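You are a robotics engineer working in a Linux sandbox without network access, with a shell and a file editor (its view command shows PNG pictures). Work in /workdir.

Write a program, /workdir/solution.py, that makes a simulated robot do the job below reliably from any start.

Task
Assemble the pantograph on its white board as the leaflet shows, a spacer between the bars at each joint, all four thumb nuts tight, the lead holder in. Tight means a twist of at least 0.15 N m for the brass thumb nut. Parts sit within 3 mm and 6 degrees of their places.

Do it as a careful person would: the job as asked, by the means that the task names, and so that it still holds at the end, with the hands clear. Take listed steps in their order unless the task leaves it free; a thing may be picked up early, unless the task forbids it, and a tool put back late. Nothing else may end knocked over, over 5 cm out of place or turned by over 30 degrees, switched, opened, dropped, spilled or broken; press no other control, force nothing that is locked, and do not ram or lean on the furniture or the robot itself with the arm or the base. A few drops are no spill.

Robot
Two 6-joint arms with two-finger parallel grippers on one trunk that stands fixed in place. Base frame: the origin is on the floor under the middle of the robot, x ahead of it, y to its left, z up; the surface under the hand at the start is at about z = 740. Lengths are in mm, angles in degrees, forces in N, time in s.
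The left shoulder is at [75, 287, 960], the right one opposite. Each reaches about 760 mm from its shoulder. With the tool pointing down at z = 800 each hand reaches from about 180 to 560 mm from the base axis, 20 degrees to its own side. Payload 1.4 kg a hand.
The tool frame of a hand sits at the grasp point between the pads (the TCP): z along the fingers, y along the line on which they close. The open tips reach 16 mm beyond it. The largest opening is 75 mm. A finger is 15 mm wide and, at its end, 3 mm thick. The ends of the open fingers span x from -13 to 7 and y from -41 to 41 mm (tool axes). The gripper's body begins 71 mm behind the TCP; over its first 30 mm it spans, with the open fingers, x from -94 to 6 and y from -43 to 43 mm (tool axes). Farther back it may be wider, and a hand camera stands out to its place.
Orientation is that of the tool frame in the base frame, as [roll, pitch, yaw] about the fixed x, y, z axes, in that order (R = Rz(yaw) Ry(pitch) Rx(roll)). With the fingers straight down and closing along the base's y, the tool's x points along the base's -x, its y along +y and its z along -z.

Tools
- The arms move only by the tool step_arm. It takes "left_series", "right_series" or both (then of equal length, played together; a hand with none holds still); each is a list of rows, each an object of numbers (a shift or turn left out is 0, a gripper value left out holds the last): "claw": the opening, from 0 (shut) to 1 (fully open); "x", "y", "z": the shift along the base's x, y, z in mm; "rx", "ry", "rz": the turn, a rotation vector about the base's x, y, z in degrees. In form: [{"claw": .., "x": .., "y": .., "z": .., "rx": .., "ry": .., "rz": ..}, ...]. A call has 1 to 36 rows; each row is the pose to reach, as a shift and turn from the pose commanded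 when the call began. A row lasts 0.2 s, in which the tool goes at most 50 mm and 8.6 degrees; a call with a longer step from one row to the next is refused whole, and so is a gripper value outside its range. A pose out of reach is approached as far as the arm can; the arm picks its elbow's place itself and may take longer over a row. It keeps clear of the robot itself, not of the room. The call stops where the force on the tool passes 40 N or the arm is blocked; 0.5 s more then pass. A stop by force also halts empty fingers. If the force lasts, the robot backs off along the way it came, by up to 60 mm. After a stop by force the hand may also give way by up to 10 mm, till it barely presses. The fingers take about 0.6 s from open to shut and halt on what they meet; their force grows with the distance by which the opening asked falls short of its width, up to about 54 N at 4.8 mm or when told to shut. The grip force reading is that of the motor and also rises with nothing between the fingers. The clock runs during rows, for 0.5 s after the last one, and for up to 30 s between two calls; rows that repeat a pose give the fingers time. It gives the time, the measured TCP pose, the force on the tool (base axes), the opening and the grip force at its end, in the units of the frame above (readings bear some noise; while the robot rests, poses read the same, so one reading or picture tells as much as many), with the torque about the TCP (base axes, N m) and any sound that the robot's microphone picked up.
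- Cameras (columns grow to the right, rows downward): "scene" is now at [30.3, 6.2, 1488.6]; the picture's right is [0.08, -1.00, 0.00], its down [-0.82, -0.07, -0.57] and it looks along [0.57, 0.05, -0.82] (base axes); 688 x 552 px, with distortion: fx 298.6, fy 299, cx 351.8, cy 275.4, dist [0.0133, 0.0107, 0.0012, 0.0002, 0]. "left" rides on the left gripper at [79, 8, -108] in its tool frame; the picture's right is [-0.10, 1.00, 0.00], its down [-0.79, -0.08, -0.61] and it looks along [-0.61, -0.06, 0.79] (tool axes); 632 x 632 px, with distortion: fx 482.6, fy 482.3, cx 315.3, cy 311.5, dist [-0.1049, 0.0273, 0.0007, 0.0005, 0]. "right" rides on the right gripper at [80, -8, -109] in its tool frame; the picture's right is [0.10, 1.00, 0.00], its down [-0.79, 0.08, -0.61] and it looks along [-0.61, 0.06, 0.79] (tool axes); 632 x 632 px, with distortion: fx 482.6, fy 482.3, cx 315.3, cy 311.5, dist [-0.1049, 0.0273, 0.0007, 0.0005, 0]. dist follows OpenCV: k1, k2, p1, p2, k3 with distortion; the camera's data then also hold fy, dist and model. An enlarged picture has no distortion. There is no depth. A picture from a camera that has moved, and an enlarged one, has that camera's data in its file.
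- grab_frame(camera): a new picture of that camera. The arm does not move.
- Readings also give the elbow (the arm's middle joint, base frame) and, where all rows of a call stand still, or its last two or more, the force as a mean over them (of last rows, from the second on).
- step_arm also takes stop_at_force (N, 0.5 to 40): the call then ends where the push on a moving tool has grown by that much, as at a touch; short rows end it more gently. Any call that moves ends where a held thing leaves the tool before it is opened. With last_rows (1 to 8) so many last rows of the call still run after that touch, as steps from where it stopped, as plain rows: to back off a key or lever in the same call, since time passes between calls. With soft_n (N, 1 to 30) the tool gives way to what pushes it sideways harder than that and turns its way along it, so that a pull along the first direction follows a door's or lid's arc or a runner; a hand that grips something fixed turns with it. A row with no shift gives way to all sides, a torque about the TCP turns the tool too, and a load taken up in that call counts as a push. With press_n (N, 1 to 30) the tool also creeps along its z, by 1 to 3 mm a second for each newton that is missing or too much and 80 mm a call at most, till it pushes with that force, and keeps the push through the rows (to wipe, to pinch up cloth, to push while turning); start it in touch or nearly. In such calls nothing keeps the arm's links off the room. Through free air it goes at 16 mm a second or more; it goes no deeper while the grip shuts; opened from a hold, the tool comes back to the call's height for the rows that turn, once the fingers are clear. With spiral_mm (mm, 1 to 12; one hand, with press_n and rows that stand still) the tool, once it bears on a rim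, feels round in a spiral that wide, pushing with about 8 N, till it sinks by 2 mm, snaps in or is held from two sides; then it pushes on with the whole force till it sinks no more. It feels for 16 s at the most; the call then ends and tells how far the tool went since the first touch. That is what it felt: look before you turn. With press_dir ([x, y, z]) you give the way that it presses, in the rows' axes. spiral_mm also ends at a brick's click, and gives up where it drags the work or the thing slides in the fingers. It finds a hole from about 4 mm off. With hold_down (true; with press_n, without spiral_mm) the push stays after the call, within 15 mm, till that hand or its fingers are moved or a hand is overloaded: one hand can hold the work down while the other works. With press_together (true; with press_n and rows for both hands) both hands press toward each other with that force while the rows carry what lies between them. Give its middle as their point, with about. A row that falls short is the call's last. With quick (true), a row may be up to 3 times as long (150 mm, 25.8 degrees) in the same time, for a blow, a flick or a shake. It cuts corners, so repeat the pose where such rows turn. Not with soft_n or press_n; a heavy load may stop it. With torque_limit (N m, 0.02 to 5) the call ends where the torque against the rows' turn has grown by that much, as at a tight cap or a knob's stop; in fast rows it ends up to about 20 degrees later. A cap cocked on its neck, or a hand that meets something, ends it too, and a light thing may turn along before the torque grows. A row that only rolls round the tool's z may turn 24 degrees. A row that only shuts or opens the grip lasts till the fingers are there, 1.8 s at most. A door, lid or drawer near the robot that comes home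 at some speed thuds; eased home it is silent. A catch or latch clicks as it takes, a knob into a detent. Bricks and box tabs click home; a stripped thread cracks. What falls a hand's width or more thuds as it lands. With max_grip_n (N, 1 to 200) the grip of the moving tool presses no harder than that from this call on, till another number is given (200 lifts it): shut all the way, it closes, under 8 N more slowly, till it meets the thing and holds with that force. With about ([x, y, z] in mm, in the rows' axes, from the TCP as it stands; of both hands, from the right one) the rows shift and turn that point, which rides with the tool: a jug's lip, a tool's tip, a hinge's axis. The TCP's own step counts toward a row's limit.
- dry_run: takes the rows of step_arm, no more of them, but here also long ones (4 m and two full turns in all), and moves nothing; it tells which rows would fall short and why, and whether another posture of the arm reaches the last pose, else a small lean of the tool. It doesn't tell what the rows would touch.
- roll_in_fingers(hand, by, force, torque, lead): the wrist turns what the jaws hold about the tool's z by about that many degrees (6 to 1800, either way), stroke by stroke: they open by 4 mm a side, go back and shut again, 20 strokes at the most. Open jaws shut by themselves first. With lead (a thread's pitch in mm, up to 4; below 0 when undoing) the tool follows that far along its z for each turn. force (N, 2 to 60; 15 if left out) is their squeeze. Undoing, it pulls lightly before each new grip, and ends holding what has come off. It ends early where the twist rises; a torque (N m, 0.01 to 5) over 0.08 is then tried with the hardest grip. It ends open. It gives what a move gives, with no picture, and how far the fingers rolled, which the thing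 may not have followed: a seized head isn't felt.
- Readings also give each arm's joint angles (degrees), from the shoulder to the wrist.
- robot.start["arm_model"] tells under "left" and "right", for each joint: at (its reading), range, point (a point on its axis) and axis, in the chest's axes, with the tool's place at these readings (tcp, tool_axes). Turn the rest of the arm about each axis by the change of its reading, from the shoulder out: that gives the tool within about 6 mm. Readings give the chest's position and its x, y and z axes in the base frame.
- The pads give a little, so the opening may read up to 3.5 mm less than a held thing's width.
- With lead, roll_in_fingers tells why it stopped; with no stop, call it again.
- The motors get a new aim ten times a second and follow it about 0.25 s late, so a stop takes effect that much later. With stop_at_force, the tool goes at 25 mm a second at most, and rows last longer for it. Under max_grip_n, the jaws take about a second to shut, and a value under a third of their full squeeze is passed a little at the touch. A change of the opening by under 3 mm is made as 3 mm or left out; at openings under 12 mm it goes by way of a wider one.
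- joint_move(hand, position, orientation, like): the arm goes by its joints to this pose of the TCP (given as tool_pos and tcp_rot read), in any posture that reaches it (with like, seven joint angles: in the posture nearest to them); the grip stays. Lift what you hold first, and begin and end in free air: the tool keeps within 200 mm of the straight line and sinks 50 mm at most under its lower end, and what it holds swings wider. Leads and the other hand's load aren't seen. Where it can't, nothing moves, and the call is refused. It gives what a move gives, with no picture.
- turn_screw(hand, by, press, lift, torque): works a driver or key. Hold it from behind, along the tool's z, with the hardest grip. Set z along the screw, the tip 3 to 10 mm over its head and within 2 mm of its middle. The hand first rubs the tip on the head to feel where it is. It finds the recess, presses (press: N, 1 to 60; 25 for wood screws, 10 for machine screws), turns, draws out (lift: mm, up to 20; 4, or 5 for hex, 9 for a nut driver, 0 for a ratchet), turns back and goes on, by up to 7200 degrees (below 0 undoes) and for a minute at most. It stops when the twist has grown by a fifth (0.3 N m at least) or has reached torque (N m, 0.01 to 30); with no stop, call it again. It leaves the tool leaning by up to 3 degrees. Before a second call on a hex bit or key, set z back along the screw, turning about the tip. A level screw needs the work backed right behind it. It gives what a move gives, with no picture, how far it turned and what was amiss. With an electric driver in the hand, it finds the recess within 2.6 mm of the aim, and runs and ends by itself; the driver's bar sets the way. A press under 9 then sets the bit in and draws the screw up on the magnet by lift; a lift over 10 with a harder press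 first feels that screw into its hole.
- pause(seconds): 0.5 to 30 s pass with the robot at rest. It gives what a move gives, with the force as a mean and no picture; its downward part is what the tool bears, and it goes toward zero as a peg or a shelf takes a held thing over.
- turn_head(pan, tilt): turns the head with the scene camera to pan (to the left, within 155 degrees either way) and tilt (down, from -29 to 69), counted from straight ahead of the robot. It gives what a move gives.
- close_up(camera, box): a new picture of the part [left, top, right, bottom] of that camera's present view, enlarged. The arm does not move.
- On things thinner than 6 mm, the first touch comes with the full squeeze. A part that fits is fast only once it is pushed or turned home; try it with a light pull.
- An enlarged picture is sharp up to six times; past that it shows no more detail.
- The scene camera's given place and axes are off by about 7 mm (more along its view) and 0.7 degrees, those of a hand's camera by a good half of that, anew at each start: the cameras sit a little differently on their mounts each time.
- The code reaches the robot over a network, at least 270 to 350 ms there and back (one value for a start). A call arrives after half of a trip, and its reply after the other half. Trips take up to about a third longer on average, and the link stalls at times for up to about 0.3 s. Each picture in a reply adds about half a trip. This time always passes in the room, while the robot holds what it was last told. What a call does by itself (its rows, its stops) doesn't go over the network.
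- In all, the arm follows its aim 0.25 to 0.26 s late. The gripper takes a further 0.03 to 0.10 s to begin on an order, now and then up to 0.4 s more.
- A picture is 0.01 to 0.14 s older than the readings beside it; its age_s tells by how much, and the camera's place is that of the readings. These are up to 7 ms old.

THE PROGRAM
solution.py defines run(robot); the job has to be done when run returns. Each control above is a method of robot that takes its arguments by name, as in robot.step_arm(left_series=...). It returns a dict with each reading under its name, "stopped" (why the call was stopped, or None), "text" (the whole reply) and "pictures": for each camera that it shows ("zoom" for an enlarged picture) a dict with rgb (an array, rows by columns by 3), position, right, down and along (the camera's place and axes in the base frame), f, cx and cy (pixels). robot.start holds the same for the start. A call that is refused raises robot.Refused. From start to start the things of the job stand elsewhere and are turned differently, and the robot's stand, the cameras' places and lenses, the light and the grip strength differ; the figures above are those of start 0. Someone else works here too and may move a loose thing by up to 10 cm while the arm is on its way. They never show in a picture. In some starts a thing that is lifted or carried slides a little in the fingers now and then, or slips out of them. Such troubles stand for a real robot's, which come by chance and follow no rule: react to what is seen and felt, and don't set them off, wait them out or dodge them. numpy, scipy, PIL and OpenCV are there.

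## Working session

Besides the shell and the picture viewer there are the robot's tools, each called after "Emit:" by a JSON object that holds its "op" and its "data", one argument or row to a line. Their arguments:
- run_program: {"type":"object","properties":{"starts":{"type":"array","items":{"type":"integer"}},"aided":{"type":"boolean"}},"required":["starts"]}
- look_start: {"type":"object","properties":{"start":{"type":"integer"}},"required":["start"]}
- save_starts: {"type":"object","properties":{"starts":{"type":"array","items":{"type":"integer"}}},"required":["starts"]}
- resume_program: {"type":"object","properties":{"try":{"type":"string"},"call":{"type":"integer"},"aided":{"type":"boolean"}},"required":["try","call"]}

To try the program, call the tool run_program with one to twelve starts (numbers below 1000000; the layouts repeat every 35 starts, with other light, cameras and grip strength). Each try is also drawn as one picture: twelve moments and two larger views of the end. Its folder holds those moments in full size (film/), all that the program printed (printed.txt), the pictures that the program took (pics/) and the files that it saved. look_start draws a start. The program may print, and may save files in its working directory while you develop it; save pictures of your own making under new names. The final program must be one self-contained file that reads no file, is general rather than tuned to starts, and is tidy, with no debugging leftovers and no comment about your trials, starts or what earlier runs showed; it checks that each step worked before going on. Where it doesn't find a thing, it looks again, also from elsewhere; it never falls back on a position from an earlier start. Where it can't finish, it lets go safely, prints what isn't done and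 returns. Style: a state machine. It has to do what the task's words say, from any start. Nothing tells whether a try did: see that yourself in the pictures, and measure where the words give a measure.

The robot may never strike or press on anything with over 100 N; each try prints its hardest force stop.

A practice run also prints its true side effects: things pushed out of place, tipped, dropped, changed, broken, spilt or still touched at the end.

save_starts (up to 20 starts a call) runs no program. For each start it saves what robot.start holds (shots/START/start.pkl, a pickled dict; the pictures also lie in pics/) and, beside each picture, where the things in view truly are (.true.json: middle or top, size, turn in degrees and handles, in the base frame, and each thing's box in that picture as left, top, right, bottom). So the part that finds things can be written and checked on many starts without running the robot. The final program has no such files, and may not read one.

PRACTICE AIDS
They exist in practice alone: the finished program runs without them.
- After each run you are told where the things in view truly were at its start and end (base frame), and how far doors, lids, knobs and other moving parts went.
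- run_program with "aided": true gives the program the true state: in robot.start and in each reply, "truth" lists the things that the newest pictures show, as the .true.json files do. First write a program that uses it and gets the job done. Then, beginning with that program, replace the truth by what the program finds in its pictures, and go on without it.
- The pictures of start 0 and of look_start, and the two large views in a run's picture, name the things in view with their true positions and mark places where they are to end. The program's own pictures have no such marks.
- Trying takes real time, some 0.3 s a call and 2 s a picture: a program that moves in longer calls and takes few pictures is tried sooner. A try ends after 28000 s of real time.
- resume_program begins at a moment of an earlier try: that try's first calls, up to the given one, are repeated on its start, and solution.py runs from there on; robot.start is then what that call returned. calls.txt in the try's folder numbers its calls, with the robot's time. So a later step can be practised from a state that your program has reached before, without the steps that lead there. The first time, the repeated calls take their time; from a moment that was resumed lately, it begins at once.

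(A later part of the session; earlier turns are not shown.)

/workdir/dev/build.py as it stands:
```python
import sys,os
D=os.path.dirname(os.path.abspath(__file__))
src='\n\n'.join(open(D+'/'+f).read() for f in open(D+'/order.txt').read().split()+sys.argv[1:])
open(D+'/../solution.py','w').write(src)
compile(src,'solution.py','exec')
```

```bash
cd /workdir; cat src/scene.py
```

```text
# ---------------------------------------------------------------- the scene

class Trouble(Exception):
    """A step did not work out; the program looks at the scene anew."""


@dataclass(eq=False)
class Part:
    """A part at its last known pose (None if that is unknown); once mounted at a goal, it rides with the board."""
    kind: Kind
    pose: np.ndarray = None
    goal: Goal = None
    failures: int = 0
    turned: float = 0.0
    tight: bool = False

    @property
    def body(self):
        return Body(self.kind.shape, self.pose, floor=BOARD_TOP if self.goal else -np.inf)

    @property
    def centre(self):
        return apply(self.pose, self.kind.centre)

    def fits(self, seen):
        """Whether a pose in which it is seen, if any, is as good as its own."""
        if seen is None:
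            return False
        miss = apply(seen, self.kind.ends) - apply(self.pose, self.kind.ends)
        return norm(miss[:, :2]).max() < 3.5 and np.abs(miss[:, 2]).max() < 3.0 and tilt(seen) < 6


class Scene:
    """What is known of the things on the table."""

    FOUND, SURE = 0.55, 0.66

    def __init__(self, robot):
        self.robot, self.parts = robot, [Part(goal.kind) for goal in GOALS]
        self.board, self.mats, self.leaflet, self.front = None, {}, None, 0.0
        self.correction, self.greys, self.doubted = pose(), {}, []

    def fixtures(self):
        if self.board is None:
            return []
        return [Body(shape, T) for shape, T in {BOARD: self.board, LEAFLET: self.leaflet, **self.mats}.items()]

    def known(self, without=None):
        return [part for part in self.parts if part.pose is not None and part is not without]

    def bodies(self, without=None):
        """All that is known and may hide something."""
        return self.fixtures() + [part.body for part in self.known(without)]

    def assembly(self):
        return [Body(BOARD, self.board)] + [part.body for part in self.parts if part.goal]

    def ground(self, things=(), level=TABLE):
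        plates = [Body(SLAB, self.board), *(Body(MAT, T) for T in self.mats.values())] if self.mats else []
        return Relief([PLATFORM, *plates, *self.fixtures(), *things], level)

    def relief(self, without=None):
        return self.ground([part.body for part in self.known(without)])

    def skyline(self):
        """The relief to travel over: nowhere lower than a part that may stand there unknown."""
        return self.ground([part.body for part in self.known()], MAT_TOP + 42 if self.mats else 900.0)

    def loose(self, kind):
        return [part for part in self.parts if part.kind is kind and not part.goal]

    def is_bare(self, part):
        return not hidden(part.centre[None], part.centre + 100 * EZ, self.bodies(part))[0]

    def missing(self):
        return [part for part in self.parts if part.pose is None]

    def move_board(self, seen):
        for part in self.parts:
            if part.goal:
                part.pose = levelled(seen) @ inv(self.board) @ part.pose
        self.board = levelled(seen)

    # Looking from the head.

    def overview(self, lens=None, point=None, span=None):
        view = take_picture(self.robot, "scene", lens, point, span)
        view.camera = self.correction @ view.camera
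        return view

    def find_board(self, wide):
        """Finds the board. At first its known height and level also correct the pose of the head's camera."""
        first = self.board is None
        guess, reach = (flat(500, 90, BOARD_TOP), 234) if first else (self.board, 120)
        fit = align([(wide, [Body(BOARD, guess)])], guess, [300, 300, 10 if first else 0.1, 0.01, 0.01, 30],
                    grid((reach, 6), (reach, 6), 0, 0, 0, (21, 3)), 1.5, 6, reaches=(4, 3, 2, 2))
        guess = fit.motion @ guess
        close = self.overview(wide, guess[:3, 3], 400)
        mounted = [] if first else moved(self.assembly()[1:], guess @ inv(self.board))
        sigma = [9, 9, 9, 1, 1, 2] if first else [9, 9, 0.1, 0.01, 0.01, 2]
        fit = align([(close, [Body(BOARD, guess), *mounted])], guess, sigma, grid((6, 2), (6, 2), 0, 0, 0, (2, 1)))
        log("board", fit.support, fit.count, fit.vector)  # DEV
        if fit.support < 0.4:
            raise Trouble("the board is not to be seen")
        seen = fit.motion @ guess
        if first:
            self.correction = levelled(seen) @ inv(seen)
            wide.camera = self.correction @ wide.camera
        return levelled(seen)

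    def find_mat(self, wide, board, fittings, side):
        """The pose of the mat on one side of the board, and an enlarged view of that side."""
        guess = flat(board[0, 3], board[1, 3] + 305 * side, MAT_TOP)
        bodies = [Body(MAT, guess), Body(fittings, guess)]
        for yaw in (6, 36):
            rough = align([(wide, bodies)], guess, [300, 300, 0.1, 0.01, 0.01, 20],
                          grid((160, 5), (150, 5), 0, 0, 0, (yaw, 3)), 1.2, 4, reaches=(4, 3, 2, 2)).motion
            close = self.overview(wide, (rough @ guess)[:3, 3], 560)
            fit = align([(close, moved(bodies, rough))], rough @ guess, [5, 5, 0.1, 0.01, 0.01, 2],
                        grid((6, 2), (6, 2), 0, 0, 0, (2, 1)))
            log("mat", fit.support, fit.count, fit.vector)  # DEV
            if fit.support > 0.4:
                return fit.motion @ rough @ guess, close
        raise Trouble("a mat is not to be seen")

    def find_leaflet(self, wide, mats):
        x, y, _ = np.mean([T[:3, 3] for T in mats.values()], 0)
        guess = flat(x + 185, y, TABLE)
        fit = align([(wide, [Body(LEAFLET, guess)])], guess, [50, 90, 1, 0.01, 1, 3],
                    grid((60, 4), (140, 4), 0, 0, 0, 0), 1.2, 3, reaches=(4, 3, 2, 2))
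        return fit.motion @ guess if fit.support > 0.6 else guess

    def find_front(self, wide, mats):
        """Where the table begins: the nearest line before the mats that still has the colour beside them."""
        xs = min(T[0, 3] for T in mats.values()) - 168 - np.arange(0, 150, 2.0)
        ys = np.linspace(*(T[1, 3] for T in mats.values()), 40)
        level = np.log(sample(wide.rgb, wide.project(stack(xs[:, None], ys, TABLE))) + 8.0)
        tint = np.median(level - level.mean(-1, keepdims=True), 1)
        return xs[np.argmax(np.append(norm(tint - tint[0])[1:], 1.0) > 0.06)]

    def survey(self):
        """Finds the fixtures and all loose parts that the head's camera shows."""
        wide = self.overview()
        board = self.find_board(wide)
        (rack, left), (stands, right) = self.find_mat(wide, board, RACK, 1), self.find_mat(wide, board, STANDS, -1)
        mats = {RACK: rack, STANDS: stands}
        self.move_board(board)
        self.mats, self.leaflet, self.front = mats, self.find_leaflet(wide, mats), self.find_front(wide, mats)
        views = [left, self.overview(wide, stack((rack[0, 3] + stands[0, 3]) / 2, board[1, 3], MAT_TOP), 560), right]
        self.note_grey("scene", right)
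        for part in self.parts:
            if part.goal in STEPS[0] and self.is_bare(part):
                merit, seen = self.match(views, part, 12)
                if merit < self.FOUND - 0.1 or norm(difference(seen, part.pose)) > 3.0:
                    part.goal = part.pose = None
        for kind in KINDS:
            parts = [part for part in self.loose(kind) if part.pose is None or self.match(views, part)[0] < self.SURE]
            earlier = [part.pose for part in parts if part.pose is not None]
            for part in parts:
                part.pose = None
            self.discover(views, "scene", kind)
            for T in earlier:
                free = [part for part in parts if part.pose is None]
                if free and not self.overlaps(kind, T):
                    free[0].pose = T
        for view in [wide] + views:  # DEV
            overlay(view, self.bodies(), name=f"s{id(view) % 97}")  # DEV

    def note_grey(self, camera, view):
        """Learns the mats' grey in a camera from a view that shows enough of them."""
        points = np.concatenate([apply(T, grid((140, 10), (120, 10), 0)) for T in self.mats.values()])
        points = points[view.shows(points)]
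        points = points[~hidden(points, view.eye, [*self.bodies(), *view.covers])]
        if len(points) > 100:
            self.greys[camera] = np.percentile(sample(view.rgb, view.project(points)), 65, axis=0)

    # Finding parts.

    def match(self, views, part, reach=4):
        """How well, and in what pose, the head's views show a part within some pixels of where it is thought to be."""
        matchers = [Matcher(view, self.greys["scene"], part.kind, part.centre, 1.8, self.bodies(part))
                    for view in views if view.shows(part.centre)]
        results = [matcher.best(part.pose, grid((reach, 1), (reach, 1))) for matcher in matchers]
        log("  merit", part.kind.name, bool(part.goal), [(round(float(m), 2), round(float(norm(difference(T, part.pose))), 1)) for m, T in results])  # DEV
        return max(results, key=lambda result: result[0], default=(0.0, part.pose))

    def discover(self, views, camera, kind):
        """Looks for the parts of a kind whose place is unknown."""
        wanted = [part for part in self.loose(kind) if part.pose is None]
        if not wanted or camera not in self.greys:
            return
        grey, relief, found = self.greys[camera], self.relief(), []
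        if kind is HOLDER:
            home = self.mats[STANDS] @ HOLDER_IN_STAND
            matchers = (Matcher(view, grey, kind, apply(home, kind.centre), 1.8, self.bodies()) for view in views)
            found = [matcher.best(home, grid((4, 1), (4, 1))) for matcher in matchers]
        proposals = sorted((p for view in views for p in self.proposals(view, grey, kind)), key=lambda p: -p[0])
        tried = []
        for _, view, point in proposals:
            enough = sum(merit > self.SURE for merit, _ in found) >= len(wanted)
            if enough or len(tried) > len(wanted) + 5:
                break
            if all(norm(point - other) > 14 for other in tried):
                tried.append(point)
                found.append(self.recognise(view, grey, kind, point, relief))
        for merit, T in sorted(found, key=lambda f: -f[0]):
            if T is not None:  # DEV
                log("  seen", kind.name, merit, apply(T, kind.centre), tilt(T), heading(T[:3, 2 if tilt(T) > 10 else 0]), self.overlaps(kind, T))  # DEV
            is_likely = merit > self.FOUND and not self.doubts(kind, T) if camera == "scene" else merit > self.SURE
            if wanted and is_likely and not self.overlaps(kind, T):
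                wanted.pop().pose = T

    def doubts(self, kind, T):
        """Whether a hand has looked in vain for such a part in that pose."""
        return any(body.shape is kind.shape and norm((body.pose - T)[:3, 3]) < 6 and abs(tilt(body.pose) - tilt(T)) < 12
                   for body in self.doubted)

    def overlaps(self, kind, T):
        """Whether a part at that pose would lie within something that is known."""
        points = apply(T, kind.centre + 0.8 * (kind.core - kind.centre))
        inside = [solid.depth(apply(inv(body.pose), points)) < 1.0
                  for body in self.bodies() for solid in body.shape.solids]
        twins = [part for part in self.parts if part.kind is kind and part.pose is not None]
        return np.any(inside, 0).mean() > 0.5 or any(norm(part.centre - apply(T, kind.centre)) < 14 for part in twins)

    def proposals(self, view, grey, kind):
        """Points where a patch of the kind's colour and size, or a round rim of its size, stands out."""
        ys = [T[1, 3] for T in self.mats.values()]
        plane = stack(np.arange(self.front - 10, self.leaflet[0, 3] + 90, 2.0)[:, None],
                      np.arange(min(ys) - 260, max(ys) + 230, 2.0), 752.0)
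        alike = [part.body for part in self.parts if part.kind is kind and part.pose is not None]
        alike += self.fixtures() if kind is BLACK else [Body(LEAFLET, self.leaflet)]
        shown = view.shows(plane, 12)
        shown[shown] = ~hidden(plane[shown], view.eye, [Body(b.shape, b.pose, 1.5) for b in [*alike, *view.covers]])
        rgb = sample(cv2.GaussianBlur(view.rgb, (0, 0), 0.7), view.project(plane))
        likeness, (length, width) = kind.likeness(rgb, grey) * shown, kind.size[:2]
        offsets = stack(*np.ogrid[-length / 2 - 14:length / 2 + 15:2, -length / 2 - 14:length / 2 + 15:2])
        response = np.zeros(shown.shape, np.float32)
        for yaw in range(0, 180, 4 if length > width else 180):
            outside = (np.abs(offsets @ turn(2, yaw)[:2, :2]) - [length / 2, width / 2]).max(-1)
            inner, outer = outside < 0, (outside > 5) & (outside < 12)
            response = np.maximum(response, cv2.filter2D(likeness, -1, inner / inner.sum() - outer / outer.sum()))
        if kind is SPACER:
            products = gradient_products(np.log(rgb.astype(np.float32) + 40), 0.6)
            rim = turn(2, np.arange(0, 360, 15))[:, :2, 0]
            rims = [np.roll(edge_strength(products, way[::-1]), np.round(-5 * way).astype(int), (0, 1)) for way in rim]
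            response = np.maximum(response, 1.5 * np.mean(rims, 0) * shown)
        peaks = (response == cv2.dilate(response, np.ones((9, 9)))) & (response > 0.15)
        return [(value, view, point) for value, point in zip(response[peaks], plane[peaks])]

    def recognise(self, view, grey, kind, point, relief):
        """The merit and the pose of the best match near a point, in any attitude in which the kind may rest."""
        covers, results = self.bodies(), []
        lying = settled(kind, pose(kind.level[:1], point - kind.level[0] @ kind.centre), view.eye, relief, 3.0)[0]
        rough, exact = (Matcher(view, grey, kind, apply(lying, kind.centre), scale, covers)
                        for scale in (1.3, np.clip(view.scale(point), 1.8, 3.5)))
        for R, sigma, doubt in ((kind.level, [6, 6, 0.5, 0.5, 0.5, 8], 0.0), (kind.leaning, [6, 6, 1, 8, 8, 8], 0.025)):
            if len(R) == 0 or any(merit > 0.82 for merit, _ in results):
                break
            poses = settled(kind, pose(R, point - R @ kind.centre), view.eye, relief, 3.0)
            trials = [rough.best(T, grid((12, 1.5), (12, 1.5))) for T in poses]
            for _, T in sorted(trials, key=lambda trial: -trial[0])[:4]:
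                for reaches in ((5, 4, 3), (3, 2, 2)):
                    T = settled(kind, T[None], view.eye, relief, 0.5)[0]
                    T = fit_edges([(exact.view, [Body(kind.shape, T)])], pose(p=apply(T, kind.centre)), sigma,
                                  reaches=reaches, covers=covers).motion @ T
                results.append((exact.best(T)[0] - doubt, T))
        return max(results, key=lambda result: result[0] - 0.075 * (tilt(result[1]) > 10))


def levelled(board):
    return flat(*board[:2, 3], BOARD_TOP, heading(board[:3, 0]))


def settled(kind, poses, eye, relief, step):
    """Slides each pose along its line of sight to the lowest place at which the part is clear of the relief."""
    rays = apply(poses, kind.centre) - eye
    lifts = TABLE - apply(poses, kind.shape.skin)[..., 2].min(1) + np.arange(0, 60, step)[:, None]
    trials = shifted(poses, lifts[..., None] * rays / rays[:, 2:])
    free = relief.clearance(trials, kind.shape.skin[::math.ceil(step)]) > -0.4
    return trials[free.argmax(0), np.arange(len(poses))]


class Matcher:
    """Rates poses of a part in a cropped view: edges where it has them, its colour within and not around."""

    def __init__(self, whole, grey, kind, point, scale, covers):
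        self.view = view = whole.crop(point, kind.span + 30, scale)
        self.kind = kind
        steps = (np.arange(view.size[0]) - view.centre[0]) / view.focal[0]
        rays = apply(pose(view.camera[:3, :3]), stack(steps[None], steps[:, None], 1.0).reshape(-1, 3))
        points = view.eye + rays * (norm(point - view.eye) - kind.size[1] / 2)
        clear = (view.shows(points, 0) & ~hidden(points, view.eye, [*covers, *view.covers])).reshape(view.size)
        self.layers = np.dstack([gradient_products(view.tone, 1.1), clear]).astype(np.float32)
        self.likeness = np.where(clear, kind.likeness(view.rgb, grey), 0.4).astype(np.float32)

    def best(self, T, offsets=np.zeros((1, 2))):
        """The best merit under shifts by some pixels, and the pose so shifted."""
        view, offsets, spacing = self.view, offsets[:, None], max(3.5, self.kind.span / 25)
        points, tangents, outward = visible_edges(view, [Body(self.kind.shape, T)], spacing=spacing)
        if len(points) < 10:
            return 0.0, T
        pixels, normals = edge_normals(view, points, tangents)
        layers = sample(self.layers, pixels + offsets)
        edges = (edge_strength(layers[..., :3], normals) * layers[..., 3]).sum(1) / (layers[..., 3].sum(1) + 12)
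        rim = (points + 2.5 * outward)[norm(outward) > 0.5]
        within, around = (sample(self.likeness, view.project(p) + offsets).sum(1) / max(len(p), 1)
                          for p in (apply(T, self.kind.core), rim))
        merits = edges + 0.35 * (within - around)
        centre = apply(T, self.kind.centre)
        pixel = view.project(centre) + offsets[merits.argmax(), 0]
        ray = view.camera[:3, :3] @ stack(*(pixel - view.centre) / view.focal, 1.0)
        return merits.max(), shifted(T, view.eye + ray * (centre - view.eye)[2] / ray[2] - centre)
```

```bash
cd /workdir; cat src/arm.py src/planner.py
```

```text
# ---------------------------------------------------------------- the arms

# How an arm differs from its readings: its base's pose, its joints' zeros, their sag under load, its tool's pose.
ERROR_MEAN = np.r_[0, 0, 0, 0, -1.4, 0, np.zeros(6), 0, 0.04, 0.1, 0.2, 0.2, 0, np.zeros(6)]
ERROR_SIGMA = np.r_[9, 9, 5, 0.7, 0.7, 1, 1, 1.5, 1.5, 3, 3, 4, 1e-3, 0.04, 0.1, 0.3, 0.4, 1e-3, 1, 1, 1, 0.4, 0.4, 0.4]
REPEATABILITY = np.diag([0.8, 0.8, 0.45, 0.14, 0.14, 0.14]) ** 2
ROW_TIME, MOST_ROWS, JOINT_SPEEDS = 0.2, 36, np.array([20.0, 14.0, 20.0, 20.0, 40.0, 40.0])
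HEADROOM = 15.0


def eased(path, durations):
    """Rows along a path whose steps take at least those numbers of rows, easing in and out."""
    steps, marks = difference(path[1:], path[:-1]), np.r_[0, np.cumsum(durations + 1e-6)]
    count = math.ceil(marks[-1]) + (2 if marks[-1] > 2 else 0)
    pace = np.minimum(np.minimum(np.arange(1, count + 1), np.arange(count, 0, -1)), 3)
    places = np.interp(marks[-1] * np.cumsum(pace) / pace.sum(), marks, np.arange(len(marks)))
    index = np.minimum(places.astype(int), len(steps) - 1)
    return displaced(path[index], steps[index] * (places - index)[:, None])


class Dropped(Trouble):
    """The part is no longer between the fingers."""


class Arm:
    """One arm. All poses given to it and by it are true ones; it learns how they differ from its readings."""

    def __init__(self, robot, hand):
        self.robot, self.hand, self.side = robot, hand, SIDE[hand]
        self.note(robot.start)
        self.aim, self.lens = self.read, View.of(robot.start["pictures"][hand])
        self.told_mount = self.mount = inv(self.read) @ self.lens.camera
        self.error, self.samples, self.load, self.parked = ERROR_MEAN, [], None, False

    # Its model.

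    def ends(self, error):
        return twist(pose(p=ARM_BASE[self.hand]), error[:6]), twist(pose(), error[18:])

    def actual(self, q, error):
        base, tool = self.ends(error)
        return base @ forward(self.hand, q + error[6:12] + error[12:18] * gravity_loads(q)) @ tool

    def joints(self, T):
        base, tool = self.ends(self.error)
        q = bent = inverse(self.hand, inv(base) @ T @ inv(tool)) - self.error[6:12]
        for _ in range(2):
            q = bent - self.error[12:18] * gravity_loads(q)
        return q

    def margin(self, T):
        """The least that it has to spare at a pose, in degrees of a joint or millimetres of reach."""
        q = self.joints(T)
        return np.minimum(np.minimum(q - JOINT_LOW, JOINT_HIGH - q).min(-1), stretch(JOINT_LOW[2]) - stretch(q[..., 2]))

    def bearing(self, point):
        return heading(point - ARM_BASE[self.hand])

    @property
    def pose(self):
        return self.actual(inverse(self.hand, self.read), self.error)

    @property
    def target(self):
        return self.actual(inverse(self.hand, self.aim), self.error)

    @property
    def carried(self):
        return Body(self.load.shape, self.pose @ self.load.pose)

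    def learn(self, measured, covariance):
        """Adds a measurement of its present pose to the calibration and solves that anew."""
        weight = np.linalg.cholesky(np.linalg.inv(covariance + REPEATABILITY))
        self.samples.append((inverse(self.hand, self.read), measured, weight))
        q, true, weights = map(np.array, zip(*self.samples))
        prior, nudges = np.diag(ERROR_SIGMA ** -2.0), 0.01 * np.eye(len(ERROR_MEAN) + 1, len(ERROR_MEAN))
        for _ in range(3):
            trials = np.array([self.actual(q, self.error + nudge) for nudge in nudges])
            misses = np.einsum("kni,nij->knj", difference(true, trials), weights)
            misses = (misses / np.sqrt(1 + (len(q) > 4) * norm(misses[-1])[:, None] ** 2 / 30)).reshape(len(misses), -1)
            J = (misses[-1] - misses[:-1]).T / 0.01
            pull = J.T @ misses[-1] - prior @ (self.error - ERROR_MEAN)
            self.error = self.error + np.linalg.solve(J.T @ J + prior, pull)

    # Its motions.

    def note(self, reply):
        roll, pitch, yaw = reply[self.hand + "_tcp_rot"]
        self.read = pose(turn(2, yaw) @ turn(1, pitch) @ turn(0, roll), reply[self.hand + "_tool_pos"])
        self.gap = reply[self.hand + "_finger_gap"]

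    def play(self, poses, gap=None, **options):
        """Runs poses as rows, with one opening or one for each. Returns whether a torque limit ended them."""
        reads = forward(self.hand, feasible(self.joints(np.array(poses))))
        claws = [{} if g is None else {"claw": min(g / FULL_OPENING, 1.0)} for g in np.broadcast_to(gap, len(reads))]
        pending, longest = list(zip(reads, claws)), np.array([45.0, 8.3]) * (3 if options.get("quick") else 1)
        self.parked = False
        while pending:
            rows, last = [], self.aim
            while pending and len(rows) < MOST_ROWS:
                change, claw = difference(pending[0][0], last), pending[0][1]
                count = math.ceil(max(norm(change.reshape(2, 3)) / longest))
                last = displaced(last, change / count) if count > 1 else pending.pop(0)[0]
                rows.append(dict(zip(("x", "y", "z", "rx", "ry", "rz"), difference(last, self.aim).tolist()), **claw))
            reply = self.robot.step_arm(**{self.hand + "_series": rows}, **options)
            self.note(reply)
            stopped = reply["stopped"]
            self.aim = self.read if stopped or "out of reach" in reply["text"] else last
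            if stopped and "torque" in stopped:
                return True
            if stopped and "left the tool" in stopped:
                self.load = None
                raise Dropped("the part slipped out of the fingers")
            if stopped:
                raise Trouble(f"the {self.hand} arm was stopped: {stopped}")
        return False

    def follow(self, path, speed, gap=None):
        """Goes along a path at up to that many millimetres a second."""
        shifts, turns = norm(difference(path[1:], path[:-1]).reshape(-1, 2, 3)).T
        durations = np.max([shifts / (ROW_TIME * speed), turns / 7.0, self.paces(path) / 2], 0)
        self.play([*eased(path, durations), path[-1]], gap)

    def paces(self, path):
        """How many rows each step of a path takes if no joint is to turn faster than it can follow closely."""
        by_joints = (np.abs(np.diff(self.joints(path), axis=0)) / (ROW_TIME * JOINT_SPEEDS)).max(1)
        return np.maximum(by_joints, norm(difference(path[1:], path[:-1])[:, 3:]) / 8.0)

    def move(self, T, speed=70.0):
        self.follow(displaced(self.target, np.linspace(np.zeros(6), difference(T, self.target), 9)), speed)

    def lift(self, height, speed=70.0):
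        self.move(raised(self.target, height), speed)

    def grip(self, gap):
        self.play([self.target], gap)

    def relax(self):
        """Takes back a downward push, so that the hand does not drop when it lets go."""
        self.lift(max(self.pose[2, 3] - self.target[2, 3], 0.0))

    def settle(self, T, tolerance):
        """Goes to a pose and corrects its aim till it is within a tolerance of it."""
        self.move(T)
        for _ in range(3):
            miss = difference(self.pose, T)
            if norm(miss[:2]) < tolerance and -2.0 < miss[2] < 1.2:
                break
            log("   settle", miss)  # DEV
            self.play([displaced(self.target, -0.7 * np.clip(miss, -3, 3))] * 2)

    def approach(self, T):
        """Comes to a pose from above and from its left, so that friction and backlash always act alike."""
        above = raised(T, max(self.target[2, 3] - T[2, 3], 3.5))
        beside = shifted(above, turn(2, self.bearing(T[:3, 3])) @ EY * 4.0)
        descent = np.array([above, T])
        self.play([beside, beside, above, *eased(descent, (above - T)[2:3, 3] / 12.0), T])

    def above(self, poses, relief, gap, margin=HEADROOM):
        """The poses, raised as far as it takes for the gripper and its load to clear the relief by a margin."""
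        points = [points for points, _ in gripper_points(round(max(self.gap, gap or 0)))]
        points += [apply(self.load.pose, self.load.shape.skin)] if self.load else []
        return raised(poses, np.maximum(margin - relief.clearance(poses, np.concatenate(points), 20), 0))

    def travel(self, T, relief, gap=None, margin=HEADROOM):
        """Goes by its joints to a pose or above it, and higher on the way, where it follows its aim less closely."""
        path = self.actual(np.linspace(self.joints(self.target), feasible(self.joints(T)), 50), self.error)
        path[:, 2, 3] = np.linspace(path[0, 2, 3], path[-1, 2, 3], 50)
        way = np.r_[0, np.cumsum(norm(difference(path[1:], path[:-1]) * [1, 1, 0, 2, 2, 2]))]
        margins = margin + np.minimum(0.4 * np.minimum(way, way[-1] - way), 20)
        for _ in range(2):
            heights = self.above(path, relief, gap, margins)[:, 2, 3]
            path[:, 2, 3] = np.minimum(np.maximum.accumulate(heights), np.maximum.accumulate(heights[::-1])[::-1])
            path = self.actual(feasible(self.joints(path)), self.error)
        self.follow(np.r_[self.target[None], path], 150.0, gap)

    def park(self, relief):
        """Goes out to its own side, clear of the other arm and of the head's view."""
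        if not self.parked:
            self.travel(pose(tool_rot(62 * self.side, 10), [180, 525 * self.side, 975]), relief)
            self.parked = True

    # Its camera.

    def look(self, point=None, span=None):
        """A picture from the hand's camera, enlarged to a span round a point if one is given."""
        self.lens.camera = self.pose @ self.mount
        view = take_picture(self.robot, self.hand, self.lens, point, span)
        self.read = view.camera @ inv(self.told_mount)
        view.camera, view.covers = self.pose @ self.mount, [Body(finger_solids(round(self.gap)), self.pose, 1.0)]
        return view

    def find_mount(self):
        """Measures where the camera sits from its view of the fingertips at two openings."""
        shots = []
        for gap in (FULL_OPENING, 20.0):
            self.play([self.target] * 4, gap)
            view = self.look(apply(self.pose, [5, 0, 3]), gap + 50)
            view.camera, view.covers = self.told_mount, ()
            shots.append((view, [Body(finger_outline(self.gap), pose())]))
        fit = align(shots, pose(self.told_mount[:3, :3], [FINGER_NEAR, 0, 10]), [5, 5, 5, 0.4, 0.4, 0.4],
                    grid((9, 0.5), (9, 0.5), (9, 2.25), 0, 0, 0), 2.5)
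        log(self.hand, "mount", fit.vector, fit.support, fit.count)  # DEV
        for k, (view, bodies) in enumerate(shots):  # DEV
            overlay(view, moved(bodies, fit.motion), name=f"mount{k}")  # DEV
        if fit.support < 0.5:
            raise Trouble(f"the {self.hand} fingertips are not to be seen")
        self.mount = inv(fit.motion) @ self.told_mount
# ---------------------------------------------------------------- planning

STROKE_STEP = 4.0


def effort(arm, tools, widths, relief, lift=40.0, slack=0.0):
    """How awkward each tool pose is for an arm that opens and shuts on a width there; infinite where it can't.

    The arm has to reach the pose and a lift above it. The fingertips may lie a slack too deep,
    and the other margins shrink with it.
    """
    lean, roll = 180 - tilt(tools), np.abs(tools[..., 2, 1])
    cost = 0.7 * (lean / 45) ** 2 + ((lean - 44).clip(0) / 10) ** 2 + (roll / 0.3) ** 2
    widths = np.broadcast_to(widths, lean.shape)
    able = (lean < 58) & (roll < 0.62 + 0.06 * slack) & (norm(tools[..., :3, 3] - ARM_BASE[arm.hand]) < 750)
    for height in (0.0, lift):
        margin = arm.margin(raised(tools[able], height))
        cost[able] += (0.15 if height else 1.0) * (3 * np.exp(-margin.clip(0) / 7) + 40 * np.exp(-margin.clip(0) / 3))
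        able[able] = margin > (0 if height else 3) - slack / 3
    for width in np.unique(widths[able]):
        wrist, body, tips = gripper_points(width + PLAY)
        both = np.r_[tips[0], gripper_points(width)[2][0]]
        for (points, reach), least, give in (((both, 1), 0.0, slack), (body, 2.5, slack / 3), (wrist, 5.0, slack / 3)):
            chosen = able & (widths == width)
            room = relief.clearance(tools[chosen], points, reach) - least
            cost[chosen] += 1.5 * np.exp(-room.clip(-1) / 3) if least else -0.8 * room.clip(-slack, 0)
            able[chosen] = room > -give
        chosen = able & (widths == width)
        cost[chosen] += 1.5 * (relief.clearance(tools[chosen], both, 4) < -slack)
    return np.where(able, cost, np.inf)


def resting_places(scene, part, count):
    """Up to that many poses in which a part lies level and safe, spread evenly over the free surfaces."""
    kind, mats = part.kind, np.array([T[:2, 3] for T in scene.mats.values()])
    low = np.array([scene.front + 25, mats[:, 1].min() - 120, 0, 0])
    high = np.array([scene.leaflet[0, 3] - 30, mats[:, 1].max() + 120, 360, len(kind.rests)])
    x, y, yaw, rest = (low + (high - low) * Halton(4, scramble=False).random(12 * count)).T
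    R = turn(2, yaw) @ kind.rests[rest.astype(int)]
    poses, skin = pose(R, stack(x, y, 0) - R @ kind.centre), kind.shape.skin[::3]
    ground, others = scene.ground(), Relief([other.body for other in scene.known(part)], 0.0)
    poses = raised(poses, -ground.clearance(poses, skin, 5))
    base = apply(poses, kind.centre + grid(*((half, half / 3) for half in np.minimum(kind.reach, 30) + 4)))
    nearest, _, level = apply(poses, skin).min(1).T
    safe = (ground.height(base).min(1) > level - 0.2) & (level < BOARD_TOP + 0.1) & (nearest > scene.front + 12)
    return poses[safe & (others.clearance(poses, skin, 10) > 0)][:count]


class Route:
    """The cheapest way to take a part to its goal, if need be by laying it down to change the grasp or the arm.

    A daring route may begin with the fingers askew or against what the part lies on. Each failure
    with the part shuffles the costs of its grasps a little more, so that other ones get tried.
    """

    RELAY, GOOD = 4.0, 10.0

    def __init__(self, scene, arms, part, goal, daring):
        self.scene, self.arms, self.part, self.goal = scene, arms, part, goal
        self.skews, self.slack = ((0, 8, -8, 16, -16, 24, -24), 3.0) if daring else ((0,), 0.0)
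        self.relief, self.grasps = scene.relief(part), part.kind.grasps
        self.places, self.onward, self.searches = np.zeros((0, 4, 4)), np.zeros(0), [250, 1000, 3000]
        whims = np.random.default_rng(part.failures).random((len(arms), len(self.grasps)))
        self.extra = 0.4 * min(part.failures, 4) * whims + [grasp.cost / 2 for grasp in self.grasps]
        self.holding = 1.5 * self.efforts(self.seats()).min(0)

    def seats(self):
        """The poses in which the part may be let go at its goal."""
        turns = self.part.kind.turns
        return self.scene.board @ self.goal.seat @ flat(0, 0, self.goal.drop, np.arange(turns) * 360 / turns)

    def efforts(self, poses, skew=0.0, slack=0.0):
        """The effort by pose of the part, arm and grasp."""
        tools, widths = np.array([grasp.tool for grasp in self.grasps]), [grasp.width for grasp in self.grasps]
        table = []
        for chunk in np.array_split(poses, len(poses) // 40 + 1):
            placed = skewed(chunk[:, None] @ tools, skew) if skew else chunk[:, None] @ tools
            table.append(np.stack([effort(arm, placed, widths, self.relief, slack=slack) for arm in self.arms], 1))
        return np.concatenate(table) + self.extra + (skew / 16) ** 2

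    def widen(self):
        """Takes more resting places into account."""
        self.places = resting_places(self.scene, self.part, self.searches.pop(0))
        table = self.efforts(self.places, slack=self.slack)
        for _ in range(3):
            self.onward = self.RELAY + (table + self.holding).min((1, 2))
            self.holding = np.minimum(self.holding, (table + self.onward[:, None, None]).min(0, initial=np.inf))

    def pick(self, search=True):
        """The cost of the way from where the part lies, and the arm and the grasp to begin it with."""
        here = np.concatenate([self.efforts(self.part.pose[None], skew, self.slack) for skew in self.skews])
        while search and self.searches and np.isfinite(here).any():
            if (here + self.holding).min() < here.min() + self.GOOD * (4 - len(self.searches)):
                break
            self.widen()
        k, a, g = np.unravel_index((here + self.holding).argmin(), here.shape)
        return here[k, a, g] + self.holding[a, g], self.arms[a], replace(self.grasps[g], skew=self.skews[k])

    def allows(self, arm, tool, width):
        """Whether a grasp is still fair once the part's pose is known better."""
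        return np.isfinite(effort(arm, tool[None], width, self.relief, slack=self.slack + 2.0)[0])

    def place(self, arm, width):
        """The pose to take the part to as the arm holds it, and whether that is its goal."""
        while True:
            seats, tool = self.seats(), inv(arm.load.pose)
            costs = np.r_[1.5 * effort(arm, seats @ tool, width, self.relief, slack=1.5),
                          effort(arm, self.places @ tool, width, self.relief, slack=3.0) + self.onward]
            if np.isfinite(costs).any():
                return np.r_[seats, self.places][costs.argmin()], costs.argmin() < len(seats)
            if not self.searches:
                raise Trouble("there is no place for the part as it is held")
            self.widen()


def plan_strokes(scene, arms, nut, busy):
    """The arm and the tool poses, clockwise round a nut at steps of STROKE_STEP, that turn it with most ease."""
    seated, relief, best = scene.board @ nut.goal.seat, scene.relief(nut), (0, None, None)
    holds = grasps(NUT_WIDTH, NUT.centre, [0], floor=(5.0, 7.0, 3.0)[nut.failures % 3])
    for arm, grasp in itertools.product(arms, holds):
        tools = flat(*seated[:3, 3], arm.bearing(seated[:3, 3]) + np.arange(120, -121, -STROKE_STEP)) @ grasp.tool
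        costs, paces = effort(arm, tools, grasp.width, relief, lift=8.0), arm.paces(tools)
        for first, last in itertools.combinations(np.flatnonzero(np.isfinite(costs) & (arm.margin(tools) > 5)), 2):
            rows, worst = paces[first:last].sum(), costs[first:last + 1].max()
            merit = (last - first) / (1.3 * rows + 22) * (1.2 if arm is busy else 1.0) / (3 + worst)
            if merit > best[0] and last - first > 5 and rows < MOST_ROWS - 5:
                best = merit, arm, inv(seated) @ tools[first:last + 1]
    if best[1] is None:
        raise Trouble("neither arm can turn the nut")
    return best[1:]
```

```bash
cd /workdir; cat src/sight.py; cat src/t_job.py; cat src/build.py
```

```text
# ---------------------------------------------------------------- close looks from a hand

def refit(view, bodies, frame, covers, *searches):
    """Aligns bodies by searches that grow ever wider, for as long as the fit is poor and they clearly better it.

    A search is the support under which it is made, the expected size of the motion, and its trial motions.
    """
    scale, best = view.scale(frame[:3, 3]), None
    reaches = np.round(np.geomspace(max(1.3 * scale, 6), max(scale / 4, 2), 7)).astype(int)
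    for support, sigma, vectors in searches:
        if best is None or best.support < support:
            fit = align([(view, bodies)], frame, sigma, vectors, max(1.5, 0.5 * scale), 3, covers, reaches=reaches)
            log("    search", support, fit.support, fit.count, fit.vector)  # DEV
            if best is None or fit.support > 1.3 * best.support and fit.support * fit.count > best.support * best.count:
                best = fit
    return best


def calibrate(scene, arm):
    """Learns an arm's errors from views of the board and of the mat on its side, in various postures."""
    board, mat = scene.board, scene.mats[RACK if arm.side > 0 else STANDS]
    postures = ((board, 0, 20, 110, 0, 5), (board, -50, -60, 60, 35, 15), (board, -50, -30, 60, -40, -10),
                (board, -10, 0, 55, 0, 35), (board, 40, 40, 60, -30, 20), (board, 40, 0, 70, 30, 25),
                (board, 20, 60, 70, 70, 0), (board, 20, 60, 70, -70, 0),
                (mat, 30, -120, 90, 0, 15), (mat, -80, 0, 110, 0, -5), (mat, 30, 70, 110, 0, 15))
    arm.samples, steps = [], np.arange(25)
    for plate, x, y, z, yaw, pitch in postures:
        point, rough = apply(plate, [x, y * arm.side, z]), len(arm.samples) < 2
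        inward = turn(2, arm.bearing(point)) @ -EX
        trials = pose(tool_rot(arm.bearing(point) + yaw, np.minimum(pitch + 2.5 * steps, 44)),
                      point + 8 * steps[:, None] * inward)
        arm.travel(trials[(arm.margin(trials) > 7).argmax()], scene.skyline(), margin=45.0 if rough else 16.0)
        if arm.mount is arm.told_mount:
            arm.find_mount()
            arm.grip(FULL_OPENING)
        everything = [body for body in scene.bodies() if body.shape is not LEAFLET]
        sight_self(scene, arm, scene.assembly() if plate is board else everything)
    log(arm.hand, "error", arm.error, scene.greys)  # DEV
    if len(arm.samples) < 6:
        raise Trouble(f"the {arm.hand} camera did not find the board often enough")


def sight_self(scene, arm, bodies):
    """Adds to an arm's calibration by a view of bodies whose poses are known."""
    view, covers, sigma = arm.look(), scene.bodies(), [9, 9, 9, 5, 5, 5]
    axis = view.camera[:3, 2]
    frame = pose(view.camera[:3, :3], view.eye + axis * min((BOARD_TOP - view.eye[2]) / min(axis[2], -0.1), 300))
    near, far = grid((14, 1), (14, 1), 0, 0, 0, (2, 1)), grid((36, 3), (36, 3), (16, 8), (7, 3.5), (7, 3.5), (6, 3))
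    for vectors, blur in ((near, 2.0), (far, 4.0))[not arm.samples:]:
        rough = align([(view, bodies)], frame, sigma, vectors, blur, 5, covers, reaches=(14, 10, 8, 6, 4, 3, 2, 2))
        log("    search", blur, rough.support, rough.vector)  # DEV
        overlay(view, moved(bodies, rough.motion))  # DEV
        if rough.support > 0.62:
            shots = [(view, moved(bodies, rough.motion))]
            fit = fit_edges(shots, pose(p=arm.pose[:3, 3]), sigma, reaches=(2,), covers=covers)
            view.camera = inv(fit.motion @ rough.motion) @ view.camera
            log(arm.hand, "sight", difference(view.camera @ inv(arm.mount), arm.pose), np.sqrt(np.diag(fit.covariance)), fit.support, fit.count)  # DEV
            arm.learn(view.camera @ inv(arm.mount), fit.covariance)
            return scene.note_grey(arm.hand, view)


def viewpoint(scene, arm, part, tool, skyline, gap):
    """A pose over everything, as near to a tool pose as gives the hand's camera a free view of a part."""
    back, aside, upright = combinations((0, 40, 80), (0, 30, -30, 60, -60), (0, 20)).T
    frame, covers = flat(*tool[:3, 3], heading(tool[:3, 1]) - 90), scene.bodies(part)
    poses = arm.above(twist(frame, stack(-back, aside, 0, 0, upright, 0)) @ tool, skyline, gap)
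    views = [replace(arm.lens, camera=T @ arm.mount, covers=[Body(finger_solids(round(gap)), T, 1.0)]) for T in poses]
    shown = np.array([visible_edges(view, [part.body], covers, spacing=0).shape[1] for view in views])
    costs = 0.001 * (back + abs(aside)) + 0.003 * upright + (arm.margin(poses) < -2)
    merits = np.minimum(shown / max(shown.max(), 1), 0.7) - costs
    log("  viewpoint", back[merits.argmax()], aside[merits.argmax()], upright[merits.argmax()], shown[0], shown[merits.argmax()], shown.max())  # DEV
    return poses[merits.argmax()]


def sight_loose(scene, arm, part):
    """The pose in which the hand sees a loose part near its known place, or None."""
    kind, lean = part.kind, tilt(part.pose)
    view, step = arm.look(part.centre, kind.span + 30), min(6.0, 120 / kind.span)
    rocks = 8.0 if np.abs(lean - tilt(kind.level)).min() > 5 else 0.3
    spin, turns = (0.1, 0) if kind.turns > 4 and abs(lean - 90) > 85 else (8, (3 * step, step))
    fit = refit(view, [part.body], flat(*part.centre, heading(part.pose[:3, 0])), scene.bodies(part),
                (1.0, [6, 6, 1.5, rocks, rocks, spin], grid((10, 1), (10, 1), 0, 0, 0, turns)),
                (0.6, [9, 9, 6, rocks + 1, rocks + 1, spin], grid((18, 1.5), (18, 1.5), (9, 4.5), 0, 0, turns)),
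                (0.75 * kind.long, [9, 9, 6, 5, 8, 8], grid((12, 3), (10, 1), (6, 6), 0, (12, 2), (8, 1))))
    log("loose", kind.name, fit.vector, fit.support, fit.count, versus(fit.motion @ part.pose, kind))  # DEV
    overlay(view, moved([part.body], fit.motion), scene.bodies(part))  # DEV
    return fit.motion @ part.pose if fit.support > 0.55 else None


def sight_load(arm, kind, either_way=False):
    """Measures how the part lies between the fingers: much as before, unless it has clearly slid. Tells whether it has.

    If asked to, it also tries the part end for end.
    """
    view, step = arm.look(apply(arm.carried.pose, kind.centre), kind.span + 20), min(4.0, 240 / kind.span)
    askew, ways = (6 * step, 1.5 * step), arm.carried.pose @ flat(0, 0, 0, [0, 180] if either_way else [0])
    fits = [refit(view, [Body(kind.shape, way)], arm.pose @ pose(p=PADS), (),
                  (1.0, [1.2, 0.5, 1.2, 0.4, 0.5, 0.4], grid((2, 1), 0, (2, 1), 0, 0, 0)),
                  (0.75, [4, 1, 4, 3, 10, 3], grid((9, 1), 0, (9, 1), 0, (5 * step, step), 0)),
                  (0.5, [4, 2, 4, 10, 20, 10], grid((6, 1.5), (1.5, 1.5), (6, 1.5), askew, (40, 10), askew)))
            for way in ways]
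    chosen = -1 if fits[-1].support > fits[0].support + 0.06 else 0
    fit, seen = fits[chosen], fits[chosen].motion @ ways[chosen]
    log("load", kind.name, fit.vector, fit.support, fit.count, versus(seen, kind), *[f.support for f in fits[1:]])  # DEV
    overlay(view, [Body(kind.shape, seen)])  # DEV
    if fit.support < 0.35:
        raise Trouble(f"the {kind.name} is not to be seen between the fingers")
    arm.load.pose = inv(arm.pose) @ seen
    return norm(fit.vector) > 2.5


def sight_board(scene, arm):
    """The pose in which the hand sees the board. The scene follows if the board has shifted."""
    view, covers = arm.look(), scene.bodies() + ([arm.carried] if arm.load else [])
    fit = refit(view, scene.assembly(), pose(p=stack(*arm.pose[:2, 3], BOARD_TOP)), covers,
                (1.0, [4, 4, 0.8, 0.15, 0.15, 1.5], grid((8, 1), (8, 1), 0, 0, 0, (2, 0.5))),
                (0.6, [8, 8, 3, 1, 1, 3], grid((16, 1), (16, 1), (3, 3), 0, 0, (4, 1))))
    log("board", fit.vector, fit.support, fit.count)  # DEV
    overlay(view, moved(scene.assembly(), fit.motion), covers)  # DEV
    if fit.support < 0.45:
        raise Trouble("the board is not where it was")
    seen = fit.motion @ scene.board
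    scene.move_board(seen)
    return seen


def sight_mounted(scene, arm, part):
    """The pose on the board in which the hand sees a part at, above or beside its seat, or None."""
    error = sight_board(scene, arm) @ inv(scene.board)
    view, covers = arm.look(part.centre + 4 * EZ, part.kind.span + 40), scene.bodies(part)
    view.camera = inv(error) @ view.camera
    aside, rocks = ((1, 1), (6, 1)) if part.kind.long else ((10, 1), 0)
    fit = refit(view, [part.body], part.pose, covers,
                (1.0, [1.2, 1.2, 0.7, 0.7, 0.7, 1], grid((2, 1), (2, 1), 0, 0, 0, 0)),
                (0.75, [aside[0], aside[0], 8, 3, 4, 2], grid(aside, aside, (9, 1), 0, rocks, 0) + [0, 0, 7, 0, 0, 0]))
    log("mounted", part.kind.name, fit.vector, fit.support, fit.count, versus(fit.motion @ part.pose, part.kind))  # DEV
    overlay(view, moved([part.body], fit.motion), covers)  # DEV
    return fit.motion @ part.pose if fit.support > 0.45 else None
import sys; sys.path.insert(0,'/workdir/src')
import lib
from lib import *
from t_plan import scene_of, R as R0
class Fake:
    Refused=KeyError
    def __init__(s):
        s.start=R0.start; s.t=0; s.calls=0; s.T={}; s.gap={h:75.0 for h in SIDE}
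        for h in SIDE:
            r,p,y=s.start[h+'_tcp_rot']; s.T[h]=pose(turn(2,y)@turn(1,p)@turn(0,r),s.start[h+'_tool_pos'])
    def step_arm(s,**k):
        h=[h for h in SIDE if h+'_series' in k][0]; rows=k[h+'_series']; assert len(rows)<=36
        T0=s.T[h]; stopped=None; s.calls+=1; s.t+=0.85
        for r in rows:
            T=displaced(T0,np.array([r[q] for q in ('x','y','z','rx','ry','rz')]))
            d=norm(difference(T,s.T[h]).reshape(2,3)); assert (d<np.array([50,8.6])*(3 if k.get('quick') else 1)).all(),d
            s.T[h]=T; s.t+=0.2
            if 'claw' in r:
                g=r['claw']*75 or ((NUT_WIDTH if job.state in (State.RUN_DOWN,State.TIGHTEN) else job.grasp.width)-1.4)
                s.t+=0.5*(g!=s.gap[h]); s.gap[h]=g
            if 'torque_limit' in k and job.part.turned-r['rz']>2160+k['torque_limit']/0.0085: stopped='torque'; break
        out={'stopped':stopped,'text':''}
        for h in SIDE:
            out[h+'_tcp_rot']=Rotation.from_matrix(s.T[h][:3,:3]).as_euler('xyz',degrees=True); out[h+'_tool_pos']=s.T[h][:3,3]; out[h+'_finger_gap']=s.gap[h]
        return out
def pic(v):
    robot.t+=0.55; robot.calls+=1; return v
lib.sight_loose=lambda sc,a,p: pic(p.pose)
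lib.sight_load=lambda a,k,**o: pic(False)
lib.sight_board=lambda sc,a: pic(sc.board)
lib.sight_mounted=lambda sc,a,p: pic(p.pose)
lib.viewpoint=lambda sc,a,p,t,s,g: t
lib.status=lambda a:''
last=[0,0]
out=[]
def cp(j):
    if VERB: print(f'{robot.calls} {robot.t:.0f} cpu {time.process_time():.0f}',j.state.name)
    if j.state in (State.SEEK,State.RECOVER) or len(GOALS)-len(j.open_goals())>=int(os.environ.get('N',99)):
        out.append('FAIL' if j.state in (State.SEEK,State.RECOVER) else ''); raise StopIteration
lib.checkpoint=cp
VERB=sys.argv[1]=='v'
def lg(*a):
    if VERB and a[0] in ('FETCH','TIGHTEN','TROUBLE','CARRY'): print('    ',*a)
    if a[0]=='FETCH': out.append(f"{a[1].split()[0][:3]}{a[4]:.0f}{a[2][0].upper()}{a[8]:.0f}w{a[10]:.0f}m{a[18]:.0f}"+(f"!s{a[12]}r{abs(a[16])*10:.0f}" if a[14] else ''))
    if a[0]=='CARRY': out[-1]+=f">{a[4]:.0f}"+('' if a[1] else '+')
    if a[0]=='TIGHTEN': out[-1]+=f"/{a[2][0]}{4*a[3]-4}p{a[4]:.0f}m{a[5]:.0f}"
lib.log=lg
for n in sys.argv[2:]:
    robot=Fake(); job=Job(robot); job.scene=scene_of(int(n),flip=sys.argv[1]=='f'); job.state=State.CHOOSE; job.scene.survey=lambda:None; out.clear()
    job.is_calibrated=True
    t0=time.process_time()
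    try: job.run()
    except StopIteration: pass
    print(n,'sim',round(robot.t),'cpu',round(time.process_time()-t0),*out,flush=True)
"""build.py final | dev [TRY CALL STATE [code]]"""
import os, sys
D = '/workdir/src/'
text = "\n\n\n".join(open(D + f).read().strip("\n") for f in open(D + 'order.txt').read().split()) + "\n"
if sys.argv[1] == 'final':
    text = "".join(l for l in text.splitlines(True) if not l.rstrip().endswith("# DEV"))
else:
    a = sys.argv[2:]
    text += "\n\nRESUME = " + repr((a[0], int(a[1]), *a[2:]) if a else None) + f"\nSTOP = {os.environ.get('STOP')!r}\n" + open(D + 'harness.py').read()
compile(text, 'solution.py', 'exec')
open('/workdir/solution.py', 'w').write(text)
print(len(text.splitlines()), 'lines')
```

```bash
cd /workdir; ls runs | tail -8; ls runs/* -d | tail -3; cat src/replay.py; cat src/st_insert.py
```

```text
034_start121
034_start122
034_start123
034_start126
034_start47
034_start54
034_start66
034_start67
runs/034_start54
runs/034_start66
runs/034_start67
"""Offline replay of a final-build try from its pictures: survey and calibration."""
import sys; sys.path.insert(0,'/workdir/src')
import lib
from lib import *
from pics import pmap
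np.set_printoptions(precision=1)
class Tape:
    Refused=KeyError
    def __init__(s,d,start):
        s.m=pmap(d); s.order=sorted(s.m); s.k=0; s.start=pickle.load(open(f'/workdir/shots/{start}/start.pkl','rb'))
    def at(s,c): s.k=s.order.index(c); return s
    def nxt(s):
        s.k+=1; return loadfile(s.m[s.order[s.k-1]][0])
    def grab_frame(s,camera): return {'pictures':{camera:s.nxt()}}
    def close_up(s,camera,box): return {'pictures':{'zoom':s.nxt()}}
    def turn_head(s,**k): pass
def begin(d,start):
    tape=Tape(d,start); job=Job(tape)
    for arm in job.arms:
        def play(poses,gap=None,arm=arm,**k):
            if gap is not None and np.ndim(gap)==0: arm.gap=gap
        arm.play=play; arm.travel=lambda *a,**k:None
    job.survey(); job.calibrate()
    return tape,job
import sys,glob,re,collections
import numpy as np
rows=[]
for d in sorted(glob.glob(f'/workdir/runs/{sys.argv[1]}_start*')):
    cur=None
    for l in open(d+'/log.txt'):
        m=re.match(r'\[(\d+) (\d+)s\] (.*)',l)
        if not m: continue
        c,t,r=int(m[1]),int(m[2]),m[3]
        if r.startswith('FETCH'): goal=r[6:r.index(' cost')]; w=re.search(r'width (\S+)',r)[1]
        if r.startswith('CARRY'): lean=float(r.split()[-1])
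        if r.startswith('== INSERT'): cur=dict(run=d.split('start')[1],call=c,goal=goal,w=w,lean=lean,t=t,lines=0,steps=[],nud=[],pressed='')
        elif cur and r.startswith('=='):
            cur['dt']=t-cur['t']; rows.append(cur); cur=None
        elif cur:
            if ' line ' in r:
                cur['lines']+=1
                n=re.search(r'line (\(.*?\)) (\S+)',r).groups()
                if not cur['nud'] or cur['nud'][-1]!=n or cur.get('st'): cur['nud'].append(n)
                cur['st']=0
            if ' step ' in r: cur['steps'].append(float(re.search(r'over (\S+)',r)[1])); cur['st']=1
            if 'pressed' in r: cur['pressed']=re.search(r'pressed (\[.*?\])',r)[1]
by=collections.defaultdict(list)
for r in rows:
    k=r['goal'].split(' in ')[0].split(' on ')[0].split(' from ')[0]
    by[k].append(r)
for k,v in by.items():
    print(k,len(v),'tries',np.bincount([len(r['nud']) for r in v]).tolist(),'mean dt %.0f lines %.1f'%(np.mean([r['dt'] for r in v]),np.mean([r['lines'] for r in v])))
for r in rows:
    if len(r['nud'])>=int(sys.argv[2]): print(r['run'],r['call'],r['goal'],'w',r['w'],'lean',round(r['lean']),'tries',len(r['nud']),'dt',r['dt'],r['steps'],r['pressed'])
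```

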